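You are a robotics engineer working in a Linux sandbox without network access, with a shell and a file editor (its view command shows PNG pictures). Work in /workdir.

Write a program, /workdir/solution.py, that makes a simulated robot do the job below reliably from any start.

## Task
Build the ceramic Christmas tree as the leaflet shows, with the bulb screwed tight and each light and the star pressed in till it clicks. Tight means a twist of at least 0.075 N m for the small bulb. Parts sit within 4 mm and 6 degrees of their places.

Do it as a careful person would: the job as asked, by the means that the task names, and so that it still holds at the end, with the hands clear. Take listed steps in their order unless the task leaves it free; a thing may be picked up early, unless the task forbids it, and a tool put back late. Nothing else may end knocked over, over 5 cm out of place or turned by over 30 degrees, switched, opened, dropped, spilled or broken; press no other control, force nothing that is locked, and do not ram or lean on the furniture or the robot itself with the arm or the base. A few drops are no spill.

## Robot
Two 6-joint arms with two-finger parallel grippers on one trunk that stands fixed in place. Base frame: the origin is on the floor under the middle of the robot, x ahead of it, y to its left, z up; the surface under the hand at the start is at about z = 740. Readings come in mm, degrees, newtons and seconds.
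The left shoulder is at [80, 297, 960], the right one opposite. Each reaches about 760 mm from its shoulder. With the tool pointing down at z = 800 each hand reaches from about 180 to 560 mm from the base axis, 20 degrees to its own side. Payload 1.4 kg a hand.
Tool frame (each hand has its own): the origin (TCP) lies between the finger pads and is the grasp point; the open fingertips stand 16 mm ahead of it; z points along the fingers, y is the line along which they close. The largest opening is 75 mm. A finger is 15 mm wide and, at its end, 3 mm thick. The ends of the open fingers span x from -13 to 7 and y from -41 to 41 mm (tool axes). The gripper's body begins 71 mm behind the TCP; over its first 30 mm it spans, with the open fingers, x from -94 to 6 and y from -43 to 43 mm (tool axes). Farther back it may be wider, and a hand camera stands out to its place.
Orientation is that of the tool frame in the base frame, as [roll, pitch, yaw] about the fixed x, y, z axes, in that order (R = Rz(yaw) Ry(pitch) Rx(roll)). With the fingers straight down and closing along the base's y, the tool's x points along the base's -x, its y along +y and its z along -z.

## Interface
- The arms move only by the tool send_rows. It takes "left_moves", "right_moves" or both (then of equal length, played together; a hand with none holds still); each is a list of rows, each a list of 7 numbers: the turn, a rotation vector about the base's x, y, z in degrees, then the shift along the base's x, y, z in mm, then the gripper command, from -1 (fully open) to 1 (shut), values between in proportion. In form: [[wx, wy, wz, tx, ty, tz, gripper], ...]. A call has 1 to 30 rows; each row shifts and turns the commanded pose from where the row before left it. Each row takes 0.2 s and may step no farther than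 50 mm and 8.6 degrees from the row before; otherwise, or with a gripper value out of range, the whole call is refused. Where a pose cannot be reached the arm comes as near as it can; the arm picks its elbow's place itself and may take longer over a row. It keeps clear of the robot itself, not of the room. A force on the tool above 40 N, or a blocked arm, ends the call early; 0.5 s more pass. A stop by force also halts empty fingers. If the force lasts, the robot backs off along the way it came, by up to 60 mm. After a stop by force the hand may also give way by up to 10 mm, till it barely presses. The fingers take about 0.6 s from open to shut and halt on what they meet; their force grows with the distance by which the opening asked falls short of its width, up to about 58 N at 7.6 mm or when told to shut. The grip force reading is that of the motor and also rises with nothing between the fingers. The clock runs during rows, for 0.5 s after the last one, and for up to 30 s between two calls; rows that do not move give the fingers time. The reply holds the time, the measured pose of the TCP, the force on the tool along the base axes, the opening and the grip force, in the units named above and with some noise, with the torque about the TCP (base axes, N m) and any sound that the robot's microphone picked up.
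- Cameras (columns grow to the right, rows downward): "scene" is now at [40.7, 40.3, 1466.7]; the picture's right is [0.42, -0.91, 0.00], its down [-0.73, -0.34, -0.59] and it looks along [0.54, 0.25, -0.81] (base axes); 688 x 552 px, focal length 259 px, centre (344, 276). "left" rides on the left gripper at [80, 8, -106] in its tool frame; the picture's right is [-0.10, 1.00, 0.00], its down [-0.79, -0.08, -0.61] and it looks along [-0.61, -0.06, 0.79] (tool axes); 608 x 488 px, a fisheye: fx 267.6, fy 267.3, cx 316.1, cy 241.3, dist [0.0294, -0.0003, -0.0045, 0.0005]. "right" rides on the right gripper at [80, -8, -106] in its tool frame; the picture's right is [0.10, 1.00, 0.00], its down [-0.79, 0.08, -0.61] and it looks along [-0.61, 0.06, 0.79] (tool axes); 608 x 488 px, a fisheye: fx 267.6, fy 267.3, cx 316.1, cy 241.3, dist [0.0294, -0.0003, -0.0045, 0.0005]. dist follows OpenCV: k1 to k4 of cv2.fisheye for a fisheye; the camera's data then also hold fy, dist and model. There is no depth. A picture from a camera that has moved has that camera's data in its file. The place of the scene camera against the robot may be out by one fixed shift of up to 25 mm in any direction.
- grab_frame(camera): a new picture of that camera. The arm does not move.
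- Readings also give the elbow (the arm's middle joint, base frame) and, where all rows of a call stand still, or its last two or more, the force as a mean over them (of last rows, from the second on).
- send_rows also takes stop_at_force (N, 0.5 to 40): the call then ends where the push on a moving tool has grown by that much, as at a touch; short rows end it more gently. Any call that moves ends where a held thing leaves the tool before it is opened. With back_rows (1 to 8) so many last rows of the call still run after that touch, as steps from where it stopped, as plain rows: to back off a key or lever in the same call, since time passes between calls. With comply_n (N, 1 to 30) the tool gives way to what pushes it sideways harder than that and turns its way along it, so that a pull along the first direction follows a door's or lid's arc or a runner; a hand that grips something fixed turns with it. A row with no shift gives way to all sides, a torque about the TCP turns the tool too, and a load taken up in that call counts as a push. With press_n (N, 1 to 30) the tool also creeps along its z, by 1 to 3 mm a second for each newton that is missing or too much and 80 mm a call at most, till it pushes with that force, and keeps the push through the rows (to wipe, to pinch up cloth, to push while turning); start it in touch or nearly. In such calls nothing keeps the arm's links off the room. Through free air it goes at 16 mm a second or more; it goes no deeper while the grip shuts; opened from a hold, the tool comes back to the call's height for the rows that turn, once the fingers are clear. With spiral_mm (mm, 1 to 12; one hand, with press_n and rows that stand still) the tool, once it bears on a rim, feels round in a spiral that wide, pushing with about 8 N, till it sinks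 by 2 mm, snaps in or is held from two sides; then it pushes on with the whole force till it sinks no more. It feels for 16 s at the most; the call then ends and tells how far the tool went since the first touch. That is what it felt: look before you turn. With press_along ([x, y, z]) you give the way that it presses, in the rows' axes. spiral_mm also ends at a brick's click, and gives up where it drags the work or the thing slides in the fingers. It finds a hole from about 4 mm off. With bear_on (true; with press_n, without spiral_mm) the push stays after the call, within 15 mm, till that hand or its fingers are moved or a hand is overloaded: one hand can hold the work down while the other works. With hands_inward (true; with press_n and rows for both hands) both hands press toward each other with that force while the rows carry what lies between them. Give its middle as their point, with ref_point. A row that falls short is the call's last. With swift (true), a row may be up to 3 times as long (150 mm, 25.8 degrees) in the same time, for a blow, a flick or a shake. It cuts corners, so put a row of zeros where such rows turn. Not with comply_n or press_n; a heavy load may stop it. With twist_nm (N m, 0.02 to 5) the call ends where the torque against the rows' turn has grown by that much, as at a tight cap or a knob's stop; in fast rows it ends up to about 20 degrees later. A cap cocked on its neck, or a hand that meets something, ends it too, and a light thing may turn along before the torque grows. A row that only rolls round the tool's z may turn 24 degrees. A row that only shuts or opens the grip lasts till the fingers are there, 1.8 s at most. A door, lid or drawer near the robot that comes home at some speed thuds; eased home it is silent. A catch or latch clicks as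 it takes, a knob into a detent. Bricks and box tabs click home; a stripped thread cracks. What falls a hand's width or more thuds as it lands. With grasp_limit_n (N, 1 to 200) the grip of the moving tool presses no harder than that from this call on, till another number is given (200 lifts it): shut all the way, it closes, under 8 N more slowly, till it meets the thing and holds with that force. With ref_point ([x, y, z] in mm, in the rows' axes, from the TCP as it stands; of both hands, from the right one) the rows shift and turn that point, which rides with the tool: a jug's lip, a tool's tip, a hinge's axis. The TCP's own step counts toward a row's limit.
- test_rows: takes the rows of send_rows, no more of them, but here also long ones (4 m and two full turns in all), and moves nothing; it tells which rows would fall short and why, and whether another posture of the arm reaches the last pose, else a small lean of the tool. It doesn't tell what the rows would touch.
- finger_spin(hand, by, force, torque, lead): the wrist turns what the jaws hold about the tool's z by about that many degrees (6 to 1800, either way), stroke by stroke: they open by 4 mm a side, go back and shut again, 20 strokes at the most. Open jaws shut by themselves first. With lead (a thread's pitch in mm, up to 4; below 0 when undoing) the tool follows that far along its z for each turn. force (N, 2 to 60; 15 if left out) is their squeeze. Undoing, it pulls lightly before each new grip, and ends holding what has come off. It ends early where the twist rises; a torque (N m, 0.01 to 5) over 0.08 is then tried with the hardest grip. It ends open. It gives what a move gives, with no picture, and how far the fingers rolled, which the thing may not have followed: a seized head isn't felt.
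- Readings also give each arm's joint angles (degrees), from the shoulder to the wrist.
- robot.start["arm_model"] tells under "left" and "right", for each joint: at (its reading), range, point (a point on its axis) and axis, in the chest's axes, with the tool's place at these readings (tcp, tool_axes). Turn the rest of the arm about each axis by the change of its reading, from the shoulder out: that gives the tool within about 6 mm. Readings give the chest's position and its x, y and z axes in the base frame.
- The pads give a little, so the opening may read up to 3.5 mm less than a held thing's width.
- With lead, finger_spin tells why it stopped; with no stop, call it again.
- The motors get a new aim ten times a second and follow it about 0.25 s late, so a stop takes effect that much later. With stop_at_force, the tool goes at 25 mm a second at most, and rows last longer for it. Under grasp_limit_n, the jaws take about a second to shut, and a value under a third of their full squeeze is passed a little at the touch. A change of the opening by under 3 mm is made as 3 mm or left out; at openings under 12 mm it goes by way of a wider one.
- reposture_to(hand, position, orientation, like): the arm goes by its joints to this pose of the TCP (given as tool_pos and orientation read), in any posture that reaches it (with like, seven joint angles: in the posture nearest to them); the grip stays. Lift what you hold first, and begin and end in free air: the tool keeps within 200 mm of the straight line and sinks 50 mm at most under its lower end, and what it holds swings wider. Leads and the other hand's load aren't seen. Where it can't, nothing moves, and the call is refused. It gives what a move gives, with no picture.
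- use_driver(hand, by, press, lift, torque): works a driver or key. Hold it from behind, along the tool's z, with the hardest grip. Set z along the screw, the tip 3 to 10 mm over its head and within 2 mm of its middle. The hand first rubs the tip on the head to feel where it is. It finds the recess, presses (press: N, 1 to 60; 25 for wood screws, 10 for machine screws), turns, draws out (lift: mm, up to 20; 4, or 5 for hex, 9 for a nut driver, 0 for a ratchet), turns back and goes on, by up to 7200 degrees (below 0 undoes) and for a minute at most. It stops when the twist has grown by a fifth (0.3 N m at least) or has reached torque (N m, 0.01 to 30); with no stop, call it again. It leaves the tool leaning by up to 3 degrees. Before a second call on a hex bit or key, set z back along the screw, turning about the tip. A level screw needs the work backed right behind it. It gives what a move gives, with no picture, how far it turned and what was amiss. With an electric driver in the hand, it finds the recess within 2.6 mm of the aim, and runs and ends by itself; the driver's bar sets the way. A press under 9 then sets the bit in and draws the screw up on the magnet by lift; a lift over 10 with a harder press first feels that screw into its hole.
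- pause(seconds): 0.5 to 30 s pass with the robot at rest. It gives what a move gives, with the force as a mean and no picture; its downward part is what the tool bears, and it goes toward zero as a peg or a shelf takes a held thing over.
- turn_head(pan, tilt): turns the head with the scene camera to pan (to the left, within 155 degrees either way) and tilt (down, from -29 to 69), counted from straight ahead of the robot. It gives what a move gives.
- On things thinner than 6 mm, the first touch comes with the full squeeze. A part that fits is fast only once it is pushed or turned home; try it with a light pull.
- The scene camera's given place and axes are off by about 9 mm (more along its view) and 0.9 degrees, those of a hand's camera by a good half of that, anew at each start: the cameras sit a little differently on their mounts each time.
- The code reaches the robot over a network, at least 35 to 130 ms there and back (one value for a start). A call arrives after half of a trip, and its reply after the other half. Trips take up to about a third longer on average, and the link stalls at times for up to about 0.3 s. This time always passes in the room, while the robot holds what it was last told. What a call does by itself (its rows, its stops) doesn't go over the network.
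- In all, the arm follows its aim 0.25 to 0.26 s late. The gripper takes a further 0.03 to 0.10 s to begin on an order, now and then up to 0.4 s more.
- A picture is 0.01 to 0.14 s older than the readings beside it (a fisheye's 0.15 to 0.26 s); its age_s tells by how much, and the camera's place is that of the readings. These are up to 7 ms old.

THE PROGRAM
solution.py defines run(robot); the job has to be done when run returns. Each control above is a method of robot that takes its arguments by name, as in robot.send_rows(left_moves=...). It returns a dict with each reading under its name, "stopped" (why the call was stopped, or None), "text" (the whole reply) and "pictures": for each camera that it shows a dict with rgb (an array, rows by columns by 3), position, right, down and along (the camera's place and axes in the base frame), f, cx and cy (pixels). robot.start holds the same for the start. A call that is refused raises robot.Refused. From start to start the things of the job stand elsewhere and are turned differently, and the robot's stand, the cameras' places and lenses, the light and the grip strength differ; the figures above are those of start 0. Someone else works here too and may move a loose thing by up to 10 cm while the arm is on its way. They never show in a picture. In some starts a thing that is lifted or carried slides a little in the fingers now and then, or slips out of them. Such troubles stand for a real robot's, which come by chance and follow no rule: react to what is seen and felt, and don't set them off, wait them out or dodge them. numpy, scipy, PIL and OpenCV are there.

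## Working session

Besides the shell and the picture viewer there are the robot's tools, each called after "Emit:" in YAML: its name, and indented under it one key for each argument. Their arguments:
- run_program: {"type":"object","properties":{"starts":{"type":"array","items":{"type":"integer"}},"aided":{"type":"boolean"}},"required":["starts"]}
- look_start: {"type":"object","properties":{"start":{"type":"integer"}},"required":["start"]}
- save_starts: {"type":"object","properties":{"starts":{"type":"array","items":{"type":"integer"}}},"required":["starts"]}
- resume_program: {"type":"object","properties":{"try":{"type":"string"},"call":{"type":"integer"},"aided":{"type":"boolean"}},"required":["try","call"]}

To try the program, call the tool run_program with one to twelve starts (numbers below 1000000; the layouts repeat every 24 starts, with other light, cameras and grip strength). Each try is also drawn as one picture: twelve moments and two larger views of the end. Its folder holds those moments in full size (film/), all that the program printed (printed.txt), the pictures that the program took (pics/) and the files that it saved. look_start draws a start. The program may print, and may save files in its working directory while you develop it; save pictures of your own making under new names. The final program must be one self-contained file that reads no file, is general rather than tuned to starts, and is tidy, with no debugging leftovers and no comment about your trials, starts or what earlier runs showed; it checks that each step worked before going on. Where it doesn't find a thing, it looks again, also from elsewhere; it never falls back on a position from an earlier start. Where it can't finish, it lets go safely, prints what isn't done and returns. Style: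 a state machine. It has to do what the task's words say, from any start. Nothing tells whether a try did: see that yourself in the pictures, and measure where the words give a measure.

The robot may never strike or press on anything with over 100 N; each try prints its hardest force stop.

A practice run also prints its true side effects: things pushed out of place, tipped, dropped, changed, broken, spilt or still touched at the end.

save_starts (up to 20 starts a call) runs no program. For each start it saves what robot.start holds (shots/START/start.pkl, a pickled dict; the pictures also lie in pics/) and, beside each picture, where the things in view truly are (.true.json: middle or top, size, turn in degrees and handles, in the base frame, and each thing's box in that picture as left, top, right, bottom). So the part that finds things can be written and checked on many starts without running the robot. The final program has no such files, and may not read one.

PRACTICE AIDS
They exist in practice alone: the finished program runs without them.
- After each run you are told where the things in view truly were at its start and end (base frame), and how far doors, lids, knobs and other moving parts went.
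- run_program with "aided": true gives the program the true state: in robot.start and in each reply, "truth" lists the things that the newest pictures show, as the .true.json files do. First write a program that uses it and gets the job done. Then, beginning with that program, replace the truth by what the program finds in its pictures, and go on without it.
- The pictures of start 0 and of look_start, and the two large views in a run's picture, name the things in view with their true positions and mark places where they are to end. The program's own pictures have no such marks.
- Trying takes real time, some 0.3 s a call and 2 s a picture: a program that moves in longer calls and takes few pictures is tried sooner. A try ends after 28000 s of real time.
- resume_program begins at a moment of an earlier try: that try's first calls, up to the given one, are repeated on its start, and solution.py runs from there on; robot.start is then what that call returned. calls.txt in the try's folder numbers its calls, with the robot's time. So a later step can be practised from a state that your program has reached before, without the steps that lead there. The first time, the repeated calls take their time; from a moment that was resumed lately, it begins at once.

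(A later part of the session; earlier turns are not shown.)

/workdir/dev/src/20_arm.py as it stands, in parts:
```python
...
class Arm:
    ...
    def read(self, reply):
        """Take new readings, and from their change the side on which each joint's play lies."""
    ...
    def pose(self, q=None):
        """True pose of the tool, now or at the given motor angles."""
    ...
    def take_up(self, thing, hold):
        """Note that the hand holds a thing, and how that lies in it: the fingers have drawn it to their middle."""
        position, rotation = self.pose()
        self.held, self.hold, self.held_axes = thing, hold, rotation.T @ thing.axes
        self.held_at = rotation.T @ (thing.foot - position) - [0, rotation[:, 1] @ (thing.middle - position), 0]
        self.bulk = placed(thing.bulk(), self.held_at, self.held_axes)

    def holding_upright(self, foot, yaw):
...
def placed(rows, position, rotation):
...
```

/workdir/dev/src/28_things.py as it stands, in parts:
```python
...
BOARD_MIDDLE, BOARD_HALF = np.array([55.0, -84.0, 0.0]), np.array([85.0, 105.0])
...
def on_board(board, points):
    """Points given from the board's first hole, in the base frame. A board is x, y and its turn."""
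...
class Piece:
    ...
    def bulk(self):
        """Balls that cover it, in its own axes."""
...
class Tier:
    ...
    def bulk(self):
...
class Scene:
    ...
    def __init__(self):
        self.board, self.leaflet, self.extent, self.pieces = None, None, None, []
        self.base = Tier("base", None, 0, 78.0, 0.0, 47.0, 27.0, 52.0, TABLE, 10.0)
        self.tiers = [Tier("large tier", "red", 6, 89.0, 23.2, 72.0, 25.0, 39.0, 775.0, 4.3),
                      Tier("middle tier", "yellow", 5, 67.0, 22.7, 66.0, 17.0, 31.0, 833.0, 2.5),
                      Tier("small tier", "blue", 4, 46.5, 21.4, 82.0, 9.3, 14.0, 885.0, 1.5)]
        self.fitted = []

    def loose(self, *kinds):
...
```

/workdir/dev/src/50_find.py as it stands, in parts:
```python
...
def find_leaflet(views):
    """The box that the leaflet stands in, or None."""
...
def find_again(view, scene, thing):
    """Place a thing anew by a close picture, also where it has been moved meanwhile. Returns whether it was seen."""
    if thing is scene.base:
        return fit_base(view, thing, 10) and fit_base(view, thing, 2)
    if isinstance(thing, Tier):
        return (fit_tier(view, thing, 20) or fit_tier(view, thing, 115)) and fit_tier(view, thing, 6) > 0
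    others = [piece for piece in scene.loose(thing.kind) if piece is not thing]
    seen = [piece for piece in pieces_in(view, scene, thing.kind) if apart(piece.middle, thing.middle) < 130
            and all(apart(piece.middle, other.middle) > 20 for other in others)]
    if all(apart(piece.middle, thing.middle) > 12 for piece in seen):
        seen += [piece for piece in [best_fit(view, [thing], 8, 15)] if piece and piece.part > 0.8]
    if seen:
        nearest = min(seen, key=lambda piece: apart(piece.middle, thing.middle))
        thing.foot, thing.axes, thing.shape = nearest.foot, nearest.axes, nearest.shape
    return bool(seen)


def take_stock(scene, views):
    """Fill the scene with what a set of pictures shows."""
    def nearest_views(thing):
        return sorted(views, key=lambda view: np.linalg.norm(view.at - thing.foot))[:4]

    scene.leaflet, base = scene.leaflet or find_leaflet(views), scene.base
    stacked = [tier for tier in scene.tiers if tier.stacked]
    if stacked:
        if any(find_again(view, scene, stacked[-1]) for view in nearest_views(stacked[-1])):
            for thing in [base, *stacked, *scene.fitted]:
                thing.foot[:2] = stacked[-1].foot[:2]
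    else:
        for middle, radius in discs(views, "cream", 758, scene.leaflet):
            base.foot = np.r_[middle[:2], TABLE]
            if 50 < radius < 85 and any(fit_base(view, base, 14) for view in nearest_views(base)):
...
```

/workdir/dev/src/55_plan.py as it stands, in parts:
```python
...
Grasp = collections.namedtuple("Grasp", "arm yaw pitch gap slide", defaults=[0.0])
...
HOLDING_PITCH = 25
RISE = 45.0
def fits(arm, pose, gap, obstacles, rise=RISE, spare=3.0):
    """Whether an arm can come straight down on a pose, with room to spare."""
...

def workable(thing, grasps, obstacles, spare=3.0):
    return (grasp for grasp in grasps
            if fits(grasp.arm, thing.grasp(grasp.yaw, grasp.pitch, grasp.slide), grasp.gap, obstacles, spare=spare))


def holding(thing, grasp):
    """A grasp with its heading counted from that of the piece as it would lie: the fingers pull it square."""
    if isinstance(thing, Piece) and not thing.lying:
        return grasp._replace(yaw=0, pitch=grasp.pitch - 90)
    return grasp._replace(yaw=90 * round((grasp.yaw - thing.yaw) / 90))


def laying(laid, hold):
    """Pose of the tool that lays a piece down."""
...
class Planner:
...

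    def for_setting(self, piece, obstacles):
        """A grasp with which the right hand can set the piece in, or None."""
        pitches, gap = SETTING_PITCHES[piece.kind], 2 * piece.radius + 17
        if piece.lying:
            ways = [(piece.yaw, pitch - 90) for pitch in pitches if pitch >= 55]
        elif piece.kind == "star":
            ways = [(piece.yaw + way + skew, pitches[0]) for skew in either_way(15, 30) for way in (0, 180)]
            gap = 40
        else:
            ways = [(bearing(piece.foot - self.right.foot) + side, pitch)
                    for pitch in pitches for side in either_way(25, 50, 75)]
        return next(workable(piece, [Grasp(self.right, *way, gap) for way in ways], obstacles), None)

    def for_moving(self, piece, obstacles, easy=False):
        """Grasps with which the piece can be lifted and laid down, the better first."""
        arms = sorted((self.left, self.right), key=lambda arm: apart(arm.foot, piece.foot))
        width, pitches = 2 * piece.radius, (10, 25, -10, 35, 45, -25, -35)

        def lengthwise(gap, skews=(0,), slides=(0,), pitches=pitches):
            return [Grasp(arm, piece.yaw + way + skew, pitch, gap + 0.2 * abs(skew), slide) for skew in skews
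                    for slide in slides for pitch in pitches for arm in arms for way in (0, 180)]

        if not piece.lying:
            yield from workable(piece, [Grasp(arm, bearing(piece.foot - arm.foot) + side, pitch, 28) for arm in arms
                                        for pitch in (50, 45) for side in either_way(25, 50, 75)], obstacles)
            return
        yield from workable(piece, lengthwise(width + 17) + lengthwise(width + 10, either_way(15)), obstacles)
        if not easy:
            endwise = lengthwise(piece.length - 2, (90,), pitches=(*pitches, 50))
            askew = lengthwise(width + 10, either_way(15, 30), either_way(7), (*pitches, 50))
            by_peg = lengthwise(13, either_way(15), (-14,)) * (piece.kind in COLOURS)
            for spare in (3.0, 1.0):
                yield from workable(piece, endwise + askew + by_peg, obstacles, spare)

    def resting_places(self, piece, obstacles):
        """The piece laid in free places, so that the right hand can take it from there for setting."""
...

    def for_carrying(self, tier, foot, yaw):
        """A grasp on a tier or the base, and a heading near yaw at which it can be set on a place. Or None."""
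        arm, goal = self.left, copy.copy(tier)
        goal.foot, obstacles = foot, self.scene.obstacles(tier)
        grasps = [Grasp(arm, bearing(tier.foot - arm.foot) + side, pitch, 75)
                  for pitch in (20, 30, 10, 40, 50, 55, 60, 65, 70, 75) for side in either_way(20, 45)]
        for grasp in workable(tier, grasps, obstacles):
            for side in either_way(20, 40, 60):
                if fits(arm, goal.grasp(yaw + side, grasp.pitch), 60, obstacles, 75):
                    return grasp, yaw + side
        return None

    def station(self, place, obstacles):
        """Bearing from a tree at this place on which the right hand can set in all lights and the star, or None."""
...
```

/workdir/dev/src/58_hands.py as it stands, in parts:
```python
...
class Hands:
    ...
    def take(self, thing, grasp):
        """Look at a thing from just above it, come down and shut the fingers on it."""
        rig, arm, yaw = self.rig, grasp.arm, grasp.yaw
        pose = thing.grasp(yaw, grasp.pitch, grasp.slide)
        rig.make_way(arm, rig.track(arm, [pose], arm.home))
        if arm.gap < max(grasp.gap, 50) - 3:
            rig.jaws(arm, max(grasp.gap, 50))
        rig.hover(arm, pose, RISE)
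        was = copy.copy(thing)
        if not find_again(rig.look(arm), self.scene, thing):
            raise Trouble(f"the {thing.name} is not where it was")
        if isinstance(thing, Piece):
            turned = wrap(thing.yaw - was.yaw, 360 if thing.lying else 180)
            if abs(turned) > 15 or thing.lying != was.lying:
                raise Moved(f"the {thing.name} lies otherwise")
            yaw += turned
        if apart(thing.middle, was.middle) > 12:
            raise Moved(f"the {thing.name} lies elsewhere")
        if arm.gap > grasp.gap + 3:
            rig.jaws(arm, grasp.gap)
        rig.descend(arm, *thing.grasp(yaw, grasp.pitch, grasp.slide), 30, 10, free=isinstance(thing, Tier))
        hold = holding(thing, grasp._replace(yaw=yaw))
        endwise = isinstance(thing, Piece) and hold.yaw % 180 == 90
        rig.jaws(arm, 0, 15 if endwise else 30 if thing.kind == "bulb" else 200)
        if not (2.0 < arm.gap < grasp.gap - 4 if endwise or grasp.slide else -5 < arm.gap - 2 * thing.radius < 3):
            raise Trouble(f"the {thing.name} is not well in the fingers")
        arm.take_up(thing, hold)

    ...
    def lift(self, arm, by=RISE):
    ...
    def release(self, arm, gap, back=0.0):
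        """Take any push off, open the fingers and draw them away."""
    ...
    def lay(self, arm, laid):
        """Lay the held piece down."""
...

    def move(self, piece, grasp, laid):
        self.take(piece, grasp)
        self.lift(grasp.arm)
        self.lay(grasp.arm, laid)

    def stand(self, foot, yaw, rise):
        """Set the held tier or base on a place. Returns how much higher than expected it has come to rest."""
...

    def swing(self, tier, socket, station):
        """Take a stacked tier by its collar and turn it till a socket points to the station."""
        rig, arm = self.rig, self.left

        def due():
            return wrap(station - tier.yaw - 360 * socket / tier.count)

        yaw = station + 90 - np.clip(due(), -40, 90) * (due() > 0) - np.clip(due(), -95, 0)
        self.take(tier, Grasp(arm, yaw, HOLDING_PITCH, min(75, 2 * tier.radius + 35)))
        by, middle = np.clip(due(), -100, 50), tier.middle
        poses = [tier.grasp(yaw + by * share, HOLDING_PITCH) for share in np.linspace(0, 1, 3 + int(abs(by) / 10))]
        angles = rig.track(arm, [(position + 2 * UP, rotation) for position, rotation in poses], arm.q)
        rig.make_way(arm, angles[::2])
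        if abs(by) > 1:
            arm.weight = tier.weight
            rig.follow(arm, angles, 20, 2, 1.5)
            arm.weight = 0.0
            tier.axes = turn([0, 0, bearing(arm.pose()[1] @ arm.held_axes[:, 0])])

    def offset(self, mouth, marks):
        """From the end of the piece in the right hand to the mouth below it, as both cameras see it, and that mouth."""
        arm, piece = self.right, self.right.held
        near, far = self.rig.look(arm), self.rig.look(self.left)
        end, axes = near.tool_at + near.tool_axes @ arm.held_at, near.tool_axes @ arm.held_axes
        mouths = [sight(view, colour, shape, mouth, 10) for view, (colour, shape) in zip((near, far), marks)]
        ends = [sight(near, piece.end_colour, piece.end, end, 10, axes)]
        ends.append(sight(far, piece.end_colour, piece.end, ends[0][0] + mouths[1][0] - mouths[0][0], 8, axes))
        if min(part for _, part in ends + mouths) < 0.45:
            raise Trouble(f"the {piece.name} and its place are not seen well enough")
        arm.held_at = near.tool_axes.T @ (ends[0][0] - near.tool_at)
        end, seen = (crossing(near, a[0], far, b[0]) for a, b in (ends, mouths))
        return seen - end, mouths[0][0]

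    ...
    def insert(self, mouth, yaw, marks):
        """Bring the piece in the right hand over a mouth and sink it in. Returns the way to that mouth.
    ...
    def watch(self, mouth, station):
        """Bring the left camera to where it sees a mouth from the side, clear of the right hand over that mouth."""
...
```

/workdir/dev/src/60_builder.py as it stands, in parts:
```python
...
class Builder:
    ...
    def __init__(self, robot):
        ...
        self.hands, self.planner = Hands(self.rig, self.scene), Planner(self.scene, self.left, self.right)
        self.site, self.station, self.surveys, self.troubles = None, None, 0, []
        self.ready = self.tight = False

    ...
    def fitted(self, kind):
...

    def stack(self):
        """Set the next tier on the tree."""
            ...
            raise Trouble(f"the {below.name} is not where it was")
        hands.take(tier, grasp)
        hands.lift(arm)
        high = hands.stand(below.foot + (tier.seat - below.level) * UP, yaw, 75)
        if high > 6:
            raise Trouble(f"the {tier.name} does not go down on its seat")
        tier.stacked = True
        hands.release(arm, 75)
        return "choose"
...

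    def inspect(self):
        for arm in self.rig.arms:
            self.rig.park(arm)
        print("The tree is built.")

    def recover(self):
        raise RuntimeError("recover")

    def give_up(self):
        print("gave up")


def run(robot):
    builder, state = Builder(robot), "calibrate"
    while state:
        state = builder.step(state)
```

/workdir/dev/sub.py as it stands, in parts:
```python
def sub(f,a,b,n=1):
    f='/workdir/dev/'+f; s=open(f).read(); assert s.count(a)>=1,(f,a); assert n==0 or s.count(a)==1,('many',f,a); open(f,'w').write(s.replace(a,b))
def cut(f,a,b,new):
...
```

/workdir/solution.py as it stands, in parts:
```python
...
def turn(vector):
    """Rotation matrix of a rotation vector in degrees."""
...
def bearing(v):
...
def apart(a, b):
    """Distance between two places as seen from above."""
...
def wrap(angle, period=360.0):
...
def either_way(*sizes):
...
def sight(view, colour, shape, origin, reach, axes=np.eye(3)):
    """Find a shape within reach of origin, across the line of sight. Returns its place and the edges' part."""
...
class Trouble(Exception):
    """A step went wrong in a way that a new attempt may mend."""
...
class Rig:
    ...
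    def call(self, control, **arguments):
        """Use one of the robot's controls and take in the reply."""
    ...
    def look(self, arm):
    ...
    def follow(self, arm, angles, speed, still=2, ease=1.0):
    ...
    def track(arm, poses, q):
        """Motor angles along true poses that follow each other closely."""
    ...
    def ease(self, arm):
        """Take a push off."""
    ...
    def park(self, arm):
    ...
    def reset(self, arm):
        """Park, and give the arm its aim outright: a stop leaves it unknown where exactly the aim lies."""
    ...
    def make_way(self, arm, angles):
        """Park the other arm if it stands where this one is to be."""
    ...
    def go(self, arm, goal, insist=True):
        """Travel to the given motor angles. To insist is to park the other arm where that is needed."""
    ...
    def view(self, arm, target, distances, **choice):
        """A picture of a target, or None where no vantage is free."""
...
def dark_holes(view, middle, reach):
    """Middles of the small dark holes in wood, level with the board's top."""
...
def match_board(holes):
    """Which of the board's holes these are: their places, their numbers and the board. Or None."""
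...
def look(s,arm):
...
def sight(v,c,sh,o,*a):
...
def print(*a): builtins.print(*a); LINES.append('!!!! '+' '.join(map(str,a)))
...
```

```bash
cd /workdir; cat runs/039_start0/log.txt | cut -c1-250
```

```text
 446 == light t 925.4 real 0
 446  take blue light [454.1 -97.6 764.2] right 117 -25 28.7
 447   jaws r 50 -> 49.4 (0 N) F [-0.8 -0.2 -0.2]
 450   again blue light True [ 455.4 -107.4  764.2] d [ 1.3 -9.8  0. ] yaw 117.0 -0.2 [([447.0, -99.0, 765.0], -151.0, 89, [757.0, 773.0])]
 451   jaws r 28.7 -> 28.6 (0 N) F [-1.1 -0.7  0.7]
 452   descend r at [ 452.3 -101.4  775.6] err [0.1 0.8 0.8] F [-0.6  0.4  2.4]
 453   jaws r 0 -> 10.6 (58 N) F [-0.7 -0.4  2.5]
 454   lift r gap 10.6 F [ 0.1  0.5 -1.1]
 455  take small tier [472.1 195.2 959.3] left -17 25 53.6
 457   again small tier True [470.6 198.  957.2] d [-1.6  2.7 -2.2] yaw -12.4 4.5 [([454.0, 206.0, 926.0], -101.0, 0, [885.0, 967.0])]
 458   jaws l 53.6 -> 53.8 (0 N) F [-1.9  1.1 -1.2]
 459   descend l at [466.5 199.2 966.2] err [-0.6 -0.3 -1.6] F [ 1.  -0.4  0.5]
 460   jaws l 0 -> 19.2 (58 N) F [0.8 0.  2.6]
 462   drive l [0. 0. 0.] 9 at [468.6 199.8 957.8] F [ 0.8 -0.1  7.1] [([454.0, 206.0, 926.0], -130.0, 1, [884.0, 968.0])]
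 463   drive l [0. 0. 0.] 20 at [466.8 200.9 955.5] F [-1.9 -1.4 15.7] [([454.0, 207.0, 926.0], -130.0, 0, [885.0, 968.0])]
 466   offset miss [  2.9   6.5 -15.3] mouth [437.6 165.  907.7]  w [-3.7  3.2  4.1] 0.83 | d [-0.2 -1.2  1.1] 1.00 | b [-0.2  0.2 -1.8] 0.86 | b [-3.9  0.8 -3.1] 0.46
 467   descend r at [431.7 158.1 939.6] err [ 0.9 -0.4  0.2] F [ 0.1 -0.1  0.6]
 469   offset miss [ 0.2 -0.2 -3.9] mouth [438.3 164.5 907.9]  w [ 0.8 -0.5  0.2] 0.94 | d [ 1.7 -0.3  1. ] 1.00 | b [ 0.  -0.   0.1] 0.91 | b [-2.2 -2.   1.1] 0.63
 470   drive r [ 0.  -0.2 -9.9] 3 at [439.5 166.2 900.8] F [-2.2 -2.6  5.2] [([424.0, 172.0, 924.0], -172.0, 3, [904.0, 945.0])]
 471   depth 5.0 ['w [ 0.2 -0.2  0.6] 1.00']
 472    TEXT heard: snap
 472   drive r [  0.2   0.  -13.9] 16 at [436.2 162.  885.3] F [ 0.9  1.6 17.4] [([424.0, 172.0, 918.0], -172.0, 2, [897.0, 938.0])]
 473   drive r [  0.2   0.  -13.9] 0 at [440.2 167.4 896.8] F [-2.3 -4.3  1. ] [([424.0, 172.0, 918.0], -172.0, 2, [898.0, 938.0])]
 474   jaws r 26 -> 25.7 (0 N) F [-0.8 -1.   1. ]
 476   drive l [0. 0. 0.] 0 at [468.5 199.7 958.5] F [-1.5 -0.3 -0.4] [([454.0, 207.0, 926.0], -130.0, 0, [885.0, 967.0])]
 477   jaws l 53.6 -> 53.3 (0 N) F [ 0.3  0.2 -0.8]
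 478 == choose t 978.8 real 102
 478 == light t 978.8 real 102
 478  take blue light [ 450.  -195.   745.9] right -75 -25 28.7
 479   jaws r 50 -> 49.7 (0 N) F [-0.6 -0.1 -0.5]
 481   again blue light True [ 443.8 -194.7  745.9] d [-6.2  0.3  0. ] yaw -73.3 1.6 [([425.0, 172.0, 918.0], -172.0, 1, [898.0, 938.0])]
 482   jaws r 28.7 -> 28.6 (0 N) F [0.4 0.  0.8]
 483   descend r at [ 445.7 -201.2  757.2] err [1.1 0.7 0.5] F [-0.2 -1.3  3.8]
 484   jaws r 0 -> 10.6 (58 N) F [ 0.7 -0.7  4.3]
 485   lift r gap 10.6 F [ 0.1 -1.7 -1.5]
 487  take small tier [470.6 198.  957.2] left 51 25 53.6
 491   again small tier True [469.7 202.2 957.4] d [-0.9  4.3  0.3] yaw -41.2 -2.2 [([454.0, 207.0, 926.0], -130.0, 0, [885.0, 967.0])]
 492   descend l at [467.  198.9 966.5] err [ 0.2 -0.4  0.2] F [ 1.8 -0.6 -0.4]
 493   jaws l 0 -> 18.0 (58 N) F [ 1.1 -1.   2.3]
 495   drive l [0. 0. 0.] 9 at [469.3 201.6 957.6] F [ 0.9 -1.5  2.5] [([454.0, 208.0, 926.0], 142.0, 1, [884.0, 969.0])]
 496   drive l [0. 0. 0.] 20 at [467.5 201.9 955.5] F [ 1.  -3.1 18.7] [([454.0, 207.0, 926.0], 142.0, 1, [884.0, 969.0])]
 499   offset miss [ -2.7  -0.5 -17. ] mouth [441.1 166.4 908.7]  w [0.6 0.4 4.8] 0.92 | d [ 1.4 -2.9  3.5] 1.00 | b [-0.2  0.1  0.4] 0.82 | b [ 1.1 -0.5  1.3] 0.56
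 500   descend r at [432.8 155.8 938.1] err [0.6 0.5 0.7] F [ 0.4 -0.8  0.6]
 502   offset miss [-0.6  0.4 -5.4] mouth [440.9 166.5 908.3]  w [-0.2  0.1 -0.4] 0.98 | d [-0.5 -1.1  0.8] 1.00 | b [ 0.  -0.   0.2] 0.86 | b [1.4 0.2 0.5] 0.57
 503   descend r at [432.1 155.4 937.5] err [1.1 0.1 0.8] F [-0.5 -0.9  0.1]
 505   offset miss [ 0.6  0.1 -4.9] mouth [441.5 166.1 908.2]  w [ 0.6 -0.4 -0.1] 0.97 | d [-0.2 -1.3  1.2] 1.00 | b [-0.  0.  0.] 0.83 | b [1.1 0.1 0.5] 0.57
 506   drive r [  0.1   0.3 -10.9] 3 at [439.8 164.2 901.4] F [-1.5 -1.4  5.7] [([419.0, 235.0, 918.0], 100.0, 1, [898.0, 938.0])]
 507   depth 4.9 ['w [ 0.1 -0.1  1. ] 1.00']
 508    TEXT heard: snap
 508   drive r [  0.3   0.5 -14.9] 16 at [436.6 160.2 885.8] F [ 1.8  2.1 14.2] [([419.0, 235.0, 918.0], 100.0, 0, [898.0, 938.0])]
 509   drive r [  0.3   0.5 -14.9] 0 at [440.4 164.9 896.8] F [-2.1 -3.   1.1] [([419.0, 235.0, 918.0], 100.0, 0, [898.0, 938.0])]
 510   jaws r 26 -> 26.4 (0 N) F [-0.2  0.7  0.4]
 512   drive l [0. 0. 0.] 0 at [470.4 201.  958.4] F [-1.   0.5 -1. ] [([455.0, 208.0, 926.0], 142.0, 1, [884.0, 969.0])]
 513   jaws l 53.6 -> 53.8 (0 N) F [ 0.5 -0.1 -0.6]
 514 == choose t 1050.8 real 274
 514 == star t 1050.8 real 274
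 514  take star [476.9  17.3 783.9] right 88 55 40
 515   jaws r 50 -> 50.4 (0 N) F [ 0.6  0.6 -0.7]
 517   again star True [483.8  19.6 783.9] d [6.9 2.3 0. ] yaw 90.2 2.1 []
 518   jaws r 40 -> 39.6 (0 N) F [-0.2 -0.3  0.1]
 519   descend r at [483.8  11.5 789.6] err [-0.3  1.5  0.4] F [-0.5 -0.8  1.8]
 520   jaws r 0 -> 7.4 (58 N) F [-0.7 -0.3  0.9]
 521   lift r gap 7.4 F [ 1.   1.1 -0.3]
 522   jaws l 75 -> 74.9 (0 N) F [-1.9  0.6 -1.1]
 526   offset miss [ -1.   -5.1 -19.8] mouth [472.8 200.9 966.1]  g [ 3.2 -1.3  1.7] 0.77 | g [-0.9 -2.8  2.9] 0.74 | y [-0.2  0.1  0.1] 0.84 | y [0.3 0.1 0.7] 0.89
 527   descend r at [ 468.   194.3 1012.8] err [-0.5  2.8 -4.1] F [2.1 3.  0.7]
 529   offset miss [-1.1  0.3 -1.7] mouth [470.3 201.8 963.7]  g [-2.5  0.9 -2.4] 0.66 | g [-3.5 -2.2 -3.7] 0.61 | y [-0.2 -0.2 -1.1] 0.82 | y [0.2 0.1 0.3] 0.80
 530   descend r at [ 465.8  195.5 1010.9] err [-0.2  0.9 -2. ] F [-0.5 -0.4 -1.4]
 532   offset miss [ 0.7 -0.8 -2.1] mouth [470.3 201.9 963.9]  g [-0.1  0.1  0.2] 0.68 | g [-2.1 -2.  -0.9] 0.72 | y [-0.   0.1  0.3] 0.83 | y [ 0.5 -0.4  1.6] 0.80
 533   descend r at [ 465.8  195.6 1010.8] err [-0.1  0.8 -0.4] F [0.4 0.1 0.2]
 535   offset miss [ 0.7  0.5 -4.4] mouth [469.3 202.5 963.7]  g [-0.9  0.6 -0.2] 0.70 | g [-2.1 -2.3 -0.5] 0.62 | y [0.1 0.2 0.7] 0.84 | y [-0.2 -0.3  0.1] 0.80
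 536   drive r [ -0.1   0.6 -10.4] 3 at [468.7 199.8 956.1] F [0.3 1.6 3.2] []
 537   depth 6.9 ['g [ 0.4 -0.1  0.6] 0.73']
 538    TEXT heard: snap
 538   drive r [  0.1   0.9 -14.4] 16 at [466.3 196.1 946.1] F [ 1.3  1.6 15.5] []
 539   drive r [  0.1   0.9 -14.4] 0 at [469.  200.5 955.8] F [0.4 0.6 1.3] []
 540   jaws r 30 -> 30.5 (0 N) F [-2. -2. -1.]
 541 == choose t 1084.1 real 353
 541 == inspect t 1084.1 real 353
!!!! The tree is built.
 544 end None real 363 {'send_rows': (72, 316), 'grab_frame': (26, 43)}
```

View /workdir/runs/039_start0/film.png

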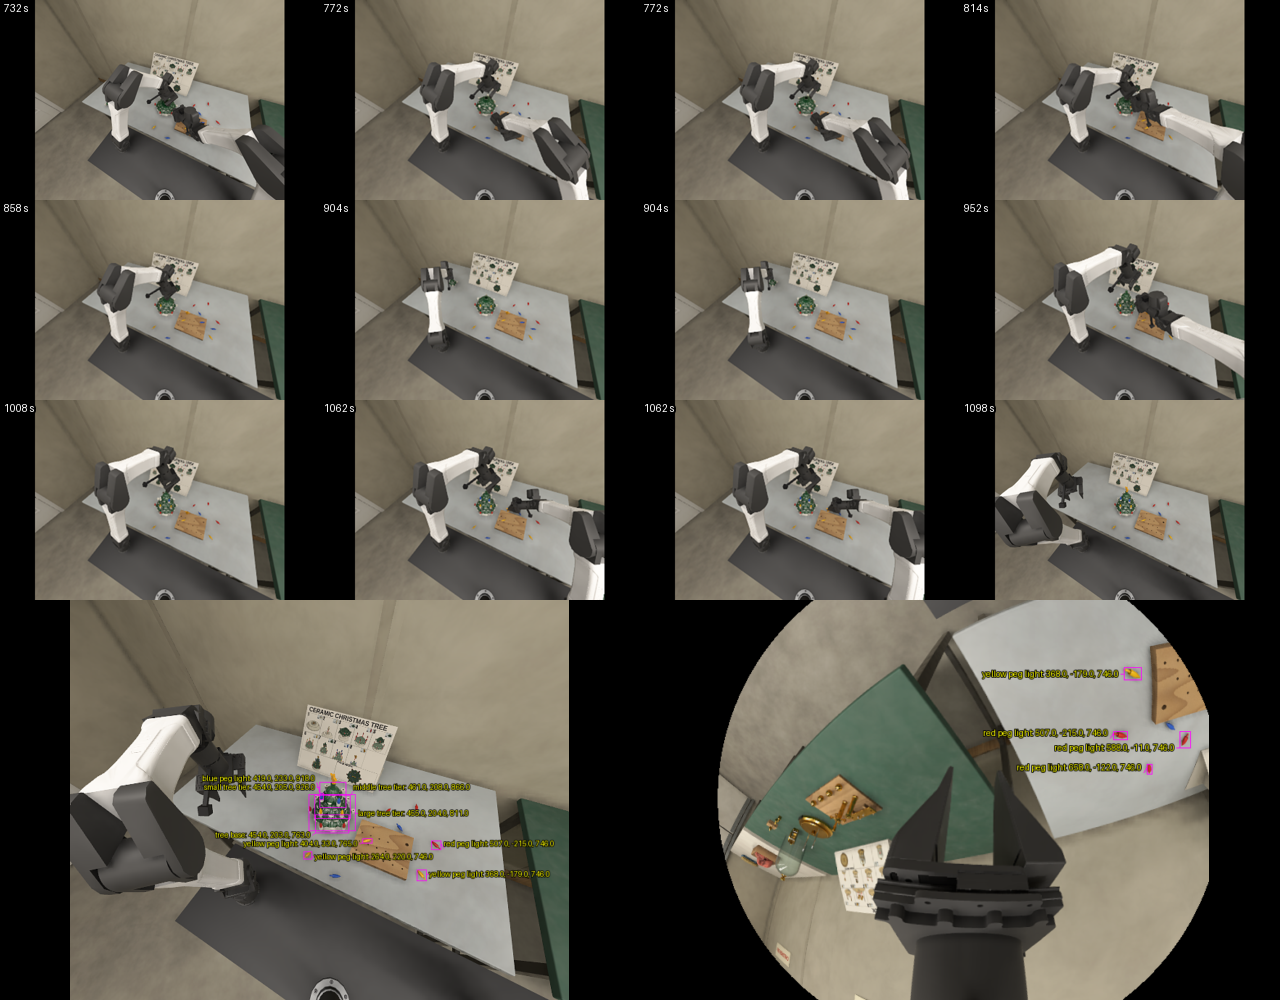

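```bash
cd /workdir/dev; cat t_p.py; cat t_p2.py | head -60; ls ../shots | head -40; cat t_find.py | head -50
```

```text
from lib import *
import time
for run in sys.argv[1:] or ('026_start0','027_start2','027_start15','027_start22','027_start1'):
    b,V,S=load(run); sc=Scene(); vs=V[:]
    mid=on_board(b.scene.board,BOARD_MIDDLE); cv=[v for v in vs if v.e['state']=='calibrate']; sv=[v for v in vs if v.e['state']=='survey']
    fn=f'/tmp/scene_{run}.pkl'
    if not os.path.exists(fn):
        for a in b.rig.arms: a.calibration=np.zeros(17); a.push=None
        for v in vs: v.place()
        c=Calibration(b.rig.arms,[v for i,v in enumerate(cv) if i%10],{a:mid for a in b.rig.arms}); sc.board=c.board
        for v in vs: v.place()
        c.use_lights(vs,gather([l for v in vs for l in lights_in(v,sc)])); sc.board=c.board
        take_stock(sc,sv)
        for p in sc.pieces: p.view=None
        pickle.dump((sc,b.left,b.right),open(fn,'wb'))
    sc,L,R=pickle.load(open(fn,'rb')); P=Planner(sc,L,R); t=time.time()
    site,station=P.site(); print(run,len(sc.pieces),'base',sc.base.foot,'site',site-sc.base.foot,round(station),round(station-bearing(R.foot-site)),len(P.in_the_way(site)),'%.1fs'%(time.time()-t))
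    out=[]
    for p in sc.pieces:
        n=COLOURS.index(p.kind)+1 if p.kind in COLOURS else 3*(p.kind=='star'); later=[x.at(site,3) for x in sc.tiers[:n]]; ob=sc.obstacles(p).plus(things=later); t=time.time()
        g=P.for_setting(p,ob)
        if g: out.append('%s%s:set%d/%d'%(p.kind[:2],'^'*(not p.lying),g.pitch,g.gap)); continue
        m=any(P.for_moving(p,ob,True)); d=P.detour(p,later)
        out.append('%s%s:%s%s(%.0fs)'%(p.kind[:2],'^'*(not p.lying),'' if m else 'PRE ',d and '%s%d/%d/%d/%d>%d'%(d[0].arm.name[0],wrap(d[0].yaw-p.yaw,180),d[0].pitch,d[0].gap,d[0].slide,d[1].middle[2]),time.time()-t))
    print('  ',*out)
    for x in sc.tiers:
        c=P.for_carrying(x,np.r_[site[:2],x.seat],station+110); print('  ',x.name,x.foot,c and (round(c[0].yaw),c[0].pitch,round(c[1]-station-110)),end=';'); x.foot=np.r_[site[:2],x.seat]; x.stacked=True
    print()
from lib import *
def why(arm,pose,gap,ob,rise=45):
    p,R=pose; h=arm.hand(p+4*UP,R,gap); h[2*len(FINGER):,3]+=7; low=arm.solve(p,R,spare=4); high=None if low is None else arm.solve(p+rise*UP,R,low,spare=4)
    return round(ob.room(h),1), low is not None, high is not None and (round(ob.room(arm.body(high,gap))),round(ob.room(arm.body(low)[-6:])))
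def plot(sc,L,R,site=None,k=.6):
    im=np.full((int(750*k),int(1400*k),3),230,np.uint8); f=lambda p:(int((950-p[1])*k),int((900-p[0])*k))
    for t in [sc.base,*sc.tiers]:
        if t.foot is not None: cv2.circle(im,f(t.foot),int((t.ring+(7 if t.count else -6))*k),(0,120,0) if t.count else (120,120,120),2)
    if site is not None: cv2.circle(im,f(site),int(96*k),(255,0,255),1)
    for top,yaw,half in sc.obstacles().boxes: cv2.polylines(im,[np.array([f(top+turn([0,0,yaw])@[half[0]*i,half[1]*j,0]) for i,j in((1,1),(1,-1),(-1,-1),(-1,1))])],True,(0,80,160))
    for i,p in enumerate(sc.pieces):
        c=dict(red=(0,0,255),yellow=(0,190,220),blue=(255,0,0),bulb=(90,90,90),star=(0,140,255))[p.kind]
        cv2.line(im,f(p.foot),f(p.foot+p.length*p.axes[:,2]),c,4); cv2.circle(im,f(p.foot),2,(0,0,0),-1); cv2.putText(im,str(i),f(p.middle+[-20,-10,0]),0,.35,(0,0,0))
    return im
if __name__=='__main__':
  ims=[]
  for run in ('026_start0','027_start2','027_start15','027_start22'):
    sc,L,R=pickle.load(open(f'/tmp/scene_{run}.pkl','rb')); ims.append(plot(sc,L,R)); 
    if run=='026_start0':
      place=sc.base.foot; ob=sc.obstacles(sc.base,*[p for p in sc.pieces if p.kind!='star']); station=bearing(R.foot-place)
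      print(why(L,(np.r_[place[:2],820],attitude(bearing(place-L.foot))),60,ob))
      for tier in sc.tiers:
        ghost,mouth=tier.at(place),np.r_[place[:2],tier.seat+MOUTH]+tier.ring*heading(station)
        print([why(L,ghost.grasp(station+90+t,25),60,ob) for t in(0,360/tier.count)],[why(R,Piece.stood(tier.colour,mouth).grasp(station+180,p),60,ob) for p in SETTING_PITCHES[tier.colour][:2]])
      print(why(R,Piece.stood('star',ghost.foot+ghost.height*UP).grasp(station+180,55),60,ob))
  cv2.imwrite('/tmp/m.png',np.vstack([np.hstack(ims[:2]),np.hstack(ims[2:])]))
0
1
10
11
12
13
14
15
16
17
18
19
2
20
21
22
23
26
3
39
4
5
50
6
63
7
8
9
from lib import *
import time
for run in sys.argv[1:] or ('026_start0','027_start2','027_start15','027_start22','027_start1'):
    b,V,S=load(run); st=int(run.split('start')[1]); T=truth(st); sc=Scene(); sc.board=b.scene.board
    vs=[V[i] for i,e in enumerate(V.entries) if e['state']=='survey'][:10]; t=time.time()
    stars=distinct([s for v in vs for s in stars_in(v,sc)]); sc.star=stars[0] if stars else None; t1=time.time()
    per=[lights_in(v,sc) for v in vs]; L=distinct([l for p in per for l in p]); t2=time.time()
    allb=[l for v in vs for l in bulbs_in(v,sc)]; B=distinct(allb); t3=time.time()
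    leaf=find_leaflet(vs); G=discs(vs,'green',762,leaf); C=discs(vs,'cream',758,leaf); t4=time.time()
    print(run,[sum(l.kind==c for l in L) for c in COLOURS],np.diff([t,t1,t2,t3,t4]),'star',[(s.foot-on_board(sc.board,STAR_HOLE),round(s.yaw-sc.board[2]),round(s.part,2)) for s in stars],'leaf',leaf and (leaf[0][0]-150,leaf[0][1],leaf[2][1]))
    E=[]
    for l in L:
        c=l.foot+20*l.axes[:,2]; t=min([t for t in T if l.kind in t['name']] or [None],key=lambda t:apart(t['centre'],c) if t else 0); n=sum(apart(m.middle,l.middle)<10 for p in per for m in p); flips=sum(apart(m.middle,l.middle)<10 and abs(wrap(m.yaw-l.yaw))>90 for p in per for m in p)
        if t and apart(t['centre'],c)<25: E.append([*(c-t['centre']),wrap(l.yaw-t['yaw'])*l.lying,l.part,n,flips])
        else: print('   extra',l.kind,c,round(l.yaw),round(l.part,2),n,flips)
    E=np.array(E); print('  offs',E[:,:2].mean(0),'sd',E[:,:2].std(0),'yaw',E[:,3].round(),'z',abs(E[:,2]).max().round(1),'part',E[:,4].min().round(2),'n',E[:,5].astype(int),'flips',E[:,6].sum())
    o=np.r_[E[:,:2].mean(0),0]; tb=[t for t in T if 'bulb' in t['name']][0]
    print('  bulb',[((x.middle-tb['centre']-o).round(1)[:2],round(x.yaw),round(x.part,2)) for x in allb])
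    for c,r in G+C:
        t=min([t for t in T if 'tree' in t['name']],key=lambda t:apart(t['centre'],c)); print('  disc',round(r),t['name'][:6],(c-t['centre']-o)[:2].round(),end=';')
    print()
    for tier in sc.tiers:
        t=[t for t in T if tier.kind[:5] in t['name'] and 'tier' in t['name']][0]; tc=np.array(t['centre'])-6.4*heading(t['yaw'])*(tier.count==5); r=[]
        for v in vs:
            tier.foot=np.r_[tc[:2]+8,740]; n=fit_tier(v,tier,25)
            if n: r.append((n,*(tier.foot-tc-o)[:2].round(1),round(tier.lift,1),round(wrap(tier.yaw-t['yaw'],360/tier.count))))
        print('   ',tier.kind,[tuple(map(float,x)) for x in r])
    t=[t for t in T if 'base' in t['name']][0]; r=[]
    for v in vs:
        sc.base.foot=np.r_[np.array(t['centre'][:2])+o[:2]+4,740]
        if np.linalg.norm(sc.base.foot-v.at)<450 and fit_base(v,sc.base,10): r.append((sc.base.foot-t['centre']-o)[:2].round(1))
    print('    base',*r)
```

```bash
cd /workdir/dev; cat > /tmp/e.py <<'E'
import sys; sys.path.insert(0,'/workdir/dev')
from sub import *
f='src/28_things.py'
sub(f,"        self.fitted = []\n","        self.fitted, self.failures = [], []\n")
f='src/55_plan.py'
cut(f,'def workable(','def holding(','')
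sub(f,'''    def for_setting(self''','''    def workable(self, thing, grasps, obstacles, spare=3.0):
        """Those grasps that have room and have not failed on a thing that lay just so."""
        failed = [grasp for place, grasp in self.scene.failures if apart(place, thing.middle) < 10]
        for grasp in grasps:
            if not any(grasp.arm is old.arm and grasp.pitch == old.pitch and abs(wrap(grasp.yaw - old.yaw)) < 10
                       for old in failed):
                if fits(grasp.arm, thing.grasp(grasp.yaw, grasp.pitch, grasp.slide), grasp.gap, obstacles, spare=spare):
                    yield grasp

    def for_setting(self''')
s=open('/workdir/dev/'+f).read().replace('next(workable(','next(self.workable(').replace('from workable(','from self.workable(').replace('in workable(','in self.workable(')
open('/workdir/dev/'+f,'w').write(s)
sub(f,'''            yield from self.workable(piece, [Grasp(arm, bearing(piece.foot - arm.foot) + side, pitch, 28) for arm in arms
                                        for pitch in (50, 45) for side in either_way(25, 50, 75)], obstacles)
''','''            sideways = [Grasp(arm, bearing(piece.foot - arm.foot) + side, pitch, 28)
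                        for arm in arms for pitch in (50, 45) for side in either_way(25, 50, 75)]
            yield from self.workable(piece, sideways, obstacles)
''')
sub(f,'''    def for_carrying(self''','''    def place_for(self, arm):
        """A free place on which an arm can lay the piece that it holds, or None."""
        obstacles = self.scene.obstacles(arm.held)
        return next((laid for laid in self.resting_places(arm.held, obstacles)
                     if fits(arm, laying(laid, arm.hold), arm.hold.gap, obstacles)), None)

    def for_carrying(self''')
f='src/58_hands.py'
sub(f,'''            raise Trouble(f"the {thing.name} is not well in the fingers")
''','''            self.scene.failures.append((thing.middle, grasp))
            raise Trouble(f"the {thing.name} is not well in the fingers")
''')
cut(f,'    def swing(self','    def offset(','''    def swing(self, tier, socket, station):
        """Take a stacked tier by its collar and turn it till a socket points to the station."""
        rig, arm, gap = self.rig, self.left, min(75, 2 * tier.radius + 35)

        def due():
            return wrap(station - tier.yaw - 360 * socket / tier.count)

        for _ in range(5):
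            yaw = station + 90 - np.clip(due(), -95, 40)
            self.take(tier, Grasp(arm, yaw, HOLDING_PITCH, gap))
            by = np.clip(due(), -105, 50)
            poses = [tier.grasp(yaw + by * k, HOLDING_PITCH, 2) for k in np.linspace(0, 1, 3 + int(abs(by) / 10))]
            angles = rig.track(arm, poses, arm.q)
            rig.make_way(arm, angles[::2])
            if abs(by) > 1:
                arm.weight = tier.weight
                rig.follow(arm, angles, 20, 2, 1.5)
                arm.weight = 0.0
                tier.axes = turn([0, 0, bearing(arm.pose()[1] @ arm.held_axes[:, 0])])
            if abs(due()) < 5:
                return
            self.release(arm, gap)
        raise Trouble(f"the {tier.name} does not turn")

''')
f='src/20_arm.py'
sub(f,'''        self.bulk = placed(thing.bulk(), self.held_at, self.held_axes)
''','''        self.bulk, self.taken_from = placed(thing.bulk(), self.held_at, self.held_axes), thing.foot.copy()
''')
f='src/50_find.py'
sub(f,'''def take_stock(scene, views):''','''def find_board(views, board):
    """The board as the picture with most of its holes shows it, near where it was."""
    middle = on_board(board, BOARD_MIDDLE)
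    near = sorted(views, key=lambda view: np.linalg.norm(view.at - middle))[:4]
    matches = [match for match in [match_board(dark_holes(view, middle, 240)) for view in near] if match]
    return max(matches, key=lambda match: len(match[0]))[2] if matches else board


def take_stock(scene, views):''')
sub(f,'''    scene.leaflet, base = scene.leaflet or find_leaflet(views), scene.base
''','''    scene.board, scene.leaflet, base = find_board(views, scene.board), scene.leaflet or find_leaflet(views), scene.base
''')
f='src/60_builder.py'
cut(f,'    def inspect(self','\n\ndef run(','''    def inspect(self):
        """See that the star stands on the top, and leave the tree alone."""
        rig, star = self.rig, next(piece for piece in self.scene.fitted if piece.kind == "star")
        self.hands.watch(star.foot, self.station - 60)
        if sight(rig.look(self.left), star.colour, star.shape, star.foot, 10, star.axes)[1] < 0.5:
            self.scene.fitted.remove(star)
            raise Trouble("the star does not stand on the tree")
        for arm in rig.arms:
            rig.park(arm)
        print("The tree is built.")

    def empty(self, arm):
        """Put down what a hand holds, or let go of it where it stands, and draw the hand up."""
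        hands, thing = self.hands, arm.held
        self.rig.ease(arm)
        if thing is None or arm.gap < 2 or (isinstance(thing, Tier) and thing.stacked):
            hands.release(arm, 75 if arm.gap > 15 else 30)
        elif isinstance(thing, Tier):
            hands.lift(arm)
            hands.stand(arm.taken_from, arm.hold.yaw, RISE)
            hands.release(arm, 75)
        else:
            hands.lift(arm, 20)
            laid = self.planner.place_for(arm)
            if laid is None:
                raise Trouble(f"there is no place to lay the {thing.name}")
            hands.lay(arm, laid)

    def recover(self):
        """Empty the hands, draw both arms back and look at everything anew."""
        for arm in (self.right, self.left):
            self.empty(arm)
        for arm in (self.right, self.left):
            self.rig.reset(arm)
        return "survey" if self.scene.extent is not None else "calibrate"

    def give_up(self):
        """Tell what is not done, and let go."""
        scene = self.scene
        undone = ["the bulb"] * (not self.tight)
        for tier in scene.tiers:
            undone += [f"the {tier.name}"] * (not tier.stacked)
            undone += [f"{tier.count - len(tier.filled)} of the {tier.colour} lights"] * (len(tier.filled) < tier.count)
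        print("Not done:", ", ".join(undone + ["the star"] * (not self.fitted("star"))) or "the last check")
        for arm in (self.right, self.left):
            try:
                self.empty(arm)
            except Trouble:
                self.hands.put_down(arm)
        for arm in self.rig.arms:
            self.rig.park(arm)
''')
f='src/58_hands.py'
sub(f,'''    def move(self, piece''','''    def put_down(self, arm):
        """Lower what is held till it touches, and let go."""
        rows = {arm.name + "_moves": [[0, 0, 0, 0, 0, -12, arm.grip]] * 30}
        self.rig.call("send_rows", stop_at_force=4, **rows)
        arm.aim, arm.push = arm.q.copy(), None
        self.release(arm, 75)

    def move(self, piece''')
f='src/55_plan.py'
sub(f,'''    if isinstance(thing, Piece) and not thing.lying:
        return''','''    if isinstance(thing, Tier):
        return grasp
    if not thing.lying:
        return''')
f='src/60_builder.py'
sub(f,'''        hands.take(tier, grasp)
        hands.lift(arm)
''','''        if self.untrue(below):
            return "choose"
        hands.take(tier, grasp)
        hands.lift(arm)
''')
sub(f,'''    def stack(self):''','''    def untrue(self, tier):
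        """Turn a finished tier so that a socket points to the station, if none does. Returns whether that was due."""
        if tier is self.scene.base or self.trims > 1:
            return False
        socket = min(range(tier.count), key=lambda k: abs(wrap(tier.yaw + 360 * k / tier.count - self.station)))
        if abs(wrap(tier.yaw + 360 * socket / tier.count - self.station)) < 2.5:
            return False
        self.trims += 1
        self.hands.swing(tier, socket, self.station)
        self.hands.release(self.left, 75)
        return True

    def stack(self):''')
sub(f,'''        tier.stacked = True
''','''        tier.stacked, self.trims = True, 0
''')
sub(f,"self.site, self.station, self.surveys, self.troubles = None, None, 0, []","self.site, self.station, self.surveys, self.trims, self.troubles = None, None, 0, 0, []")
E
python3 /tmp/e.py; cat > ex/stop1.py <<'E'

def STOP(b,state): return state=='stack' or len(b.troubles)>3
E
./d.sh dev/ex/stop1.py; python3 - <<'E'
import re
s=open('/workdir/solution.py').read()
print([l for l in s.split('\n')[:2100] if len(l)>120][:5])
E
python3 -m pyflakes ../solution.py 2>&1 | head
```

```text
["            s.n+=1; t0=time.time(); r=f(**a); s.last=r; T=BOX.setdefault('T',{}).setdefault(k,[0,0]); T[0]+=1; T[1]+=round(time.time()-t0,1)", "            t=[l for l in r['text'].split('\\n') if not l.startswith(('left_','right_','chest','head','time_s','left joints','right joints','stopped in','stops so far','taken'))]", "    line='%4d '%BOX['c'].n+' '.join(str(np.round(x,1)) if isinstance(x,(float,np.floating)) else str(x) for x in a); LINES.append(line)", "    v=_look(s,arm); VIEWS.append(dict(n=BOX['c'].n+1,arm=arm.name,bent=v.bent,cal=arm.calibration.copy(),gains=arm.gains,truth=list(TRUTH),state=BOX.get('state'))); return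 v", "            def find_class(s,m,n): return globals()[n] if n in('Builder','Rig','Arm','Scene','Tier','Piece','Push','Grasp','View','Obstacles','Hands','Planner') else super().find_class(m,n)"]
python3.13: No module named pyflakes
```

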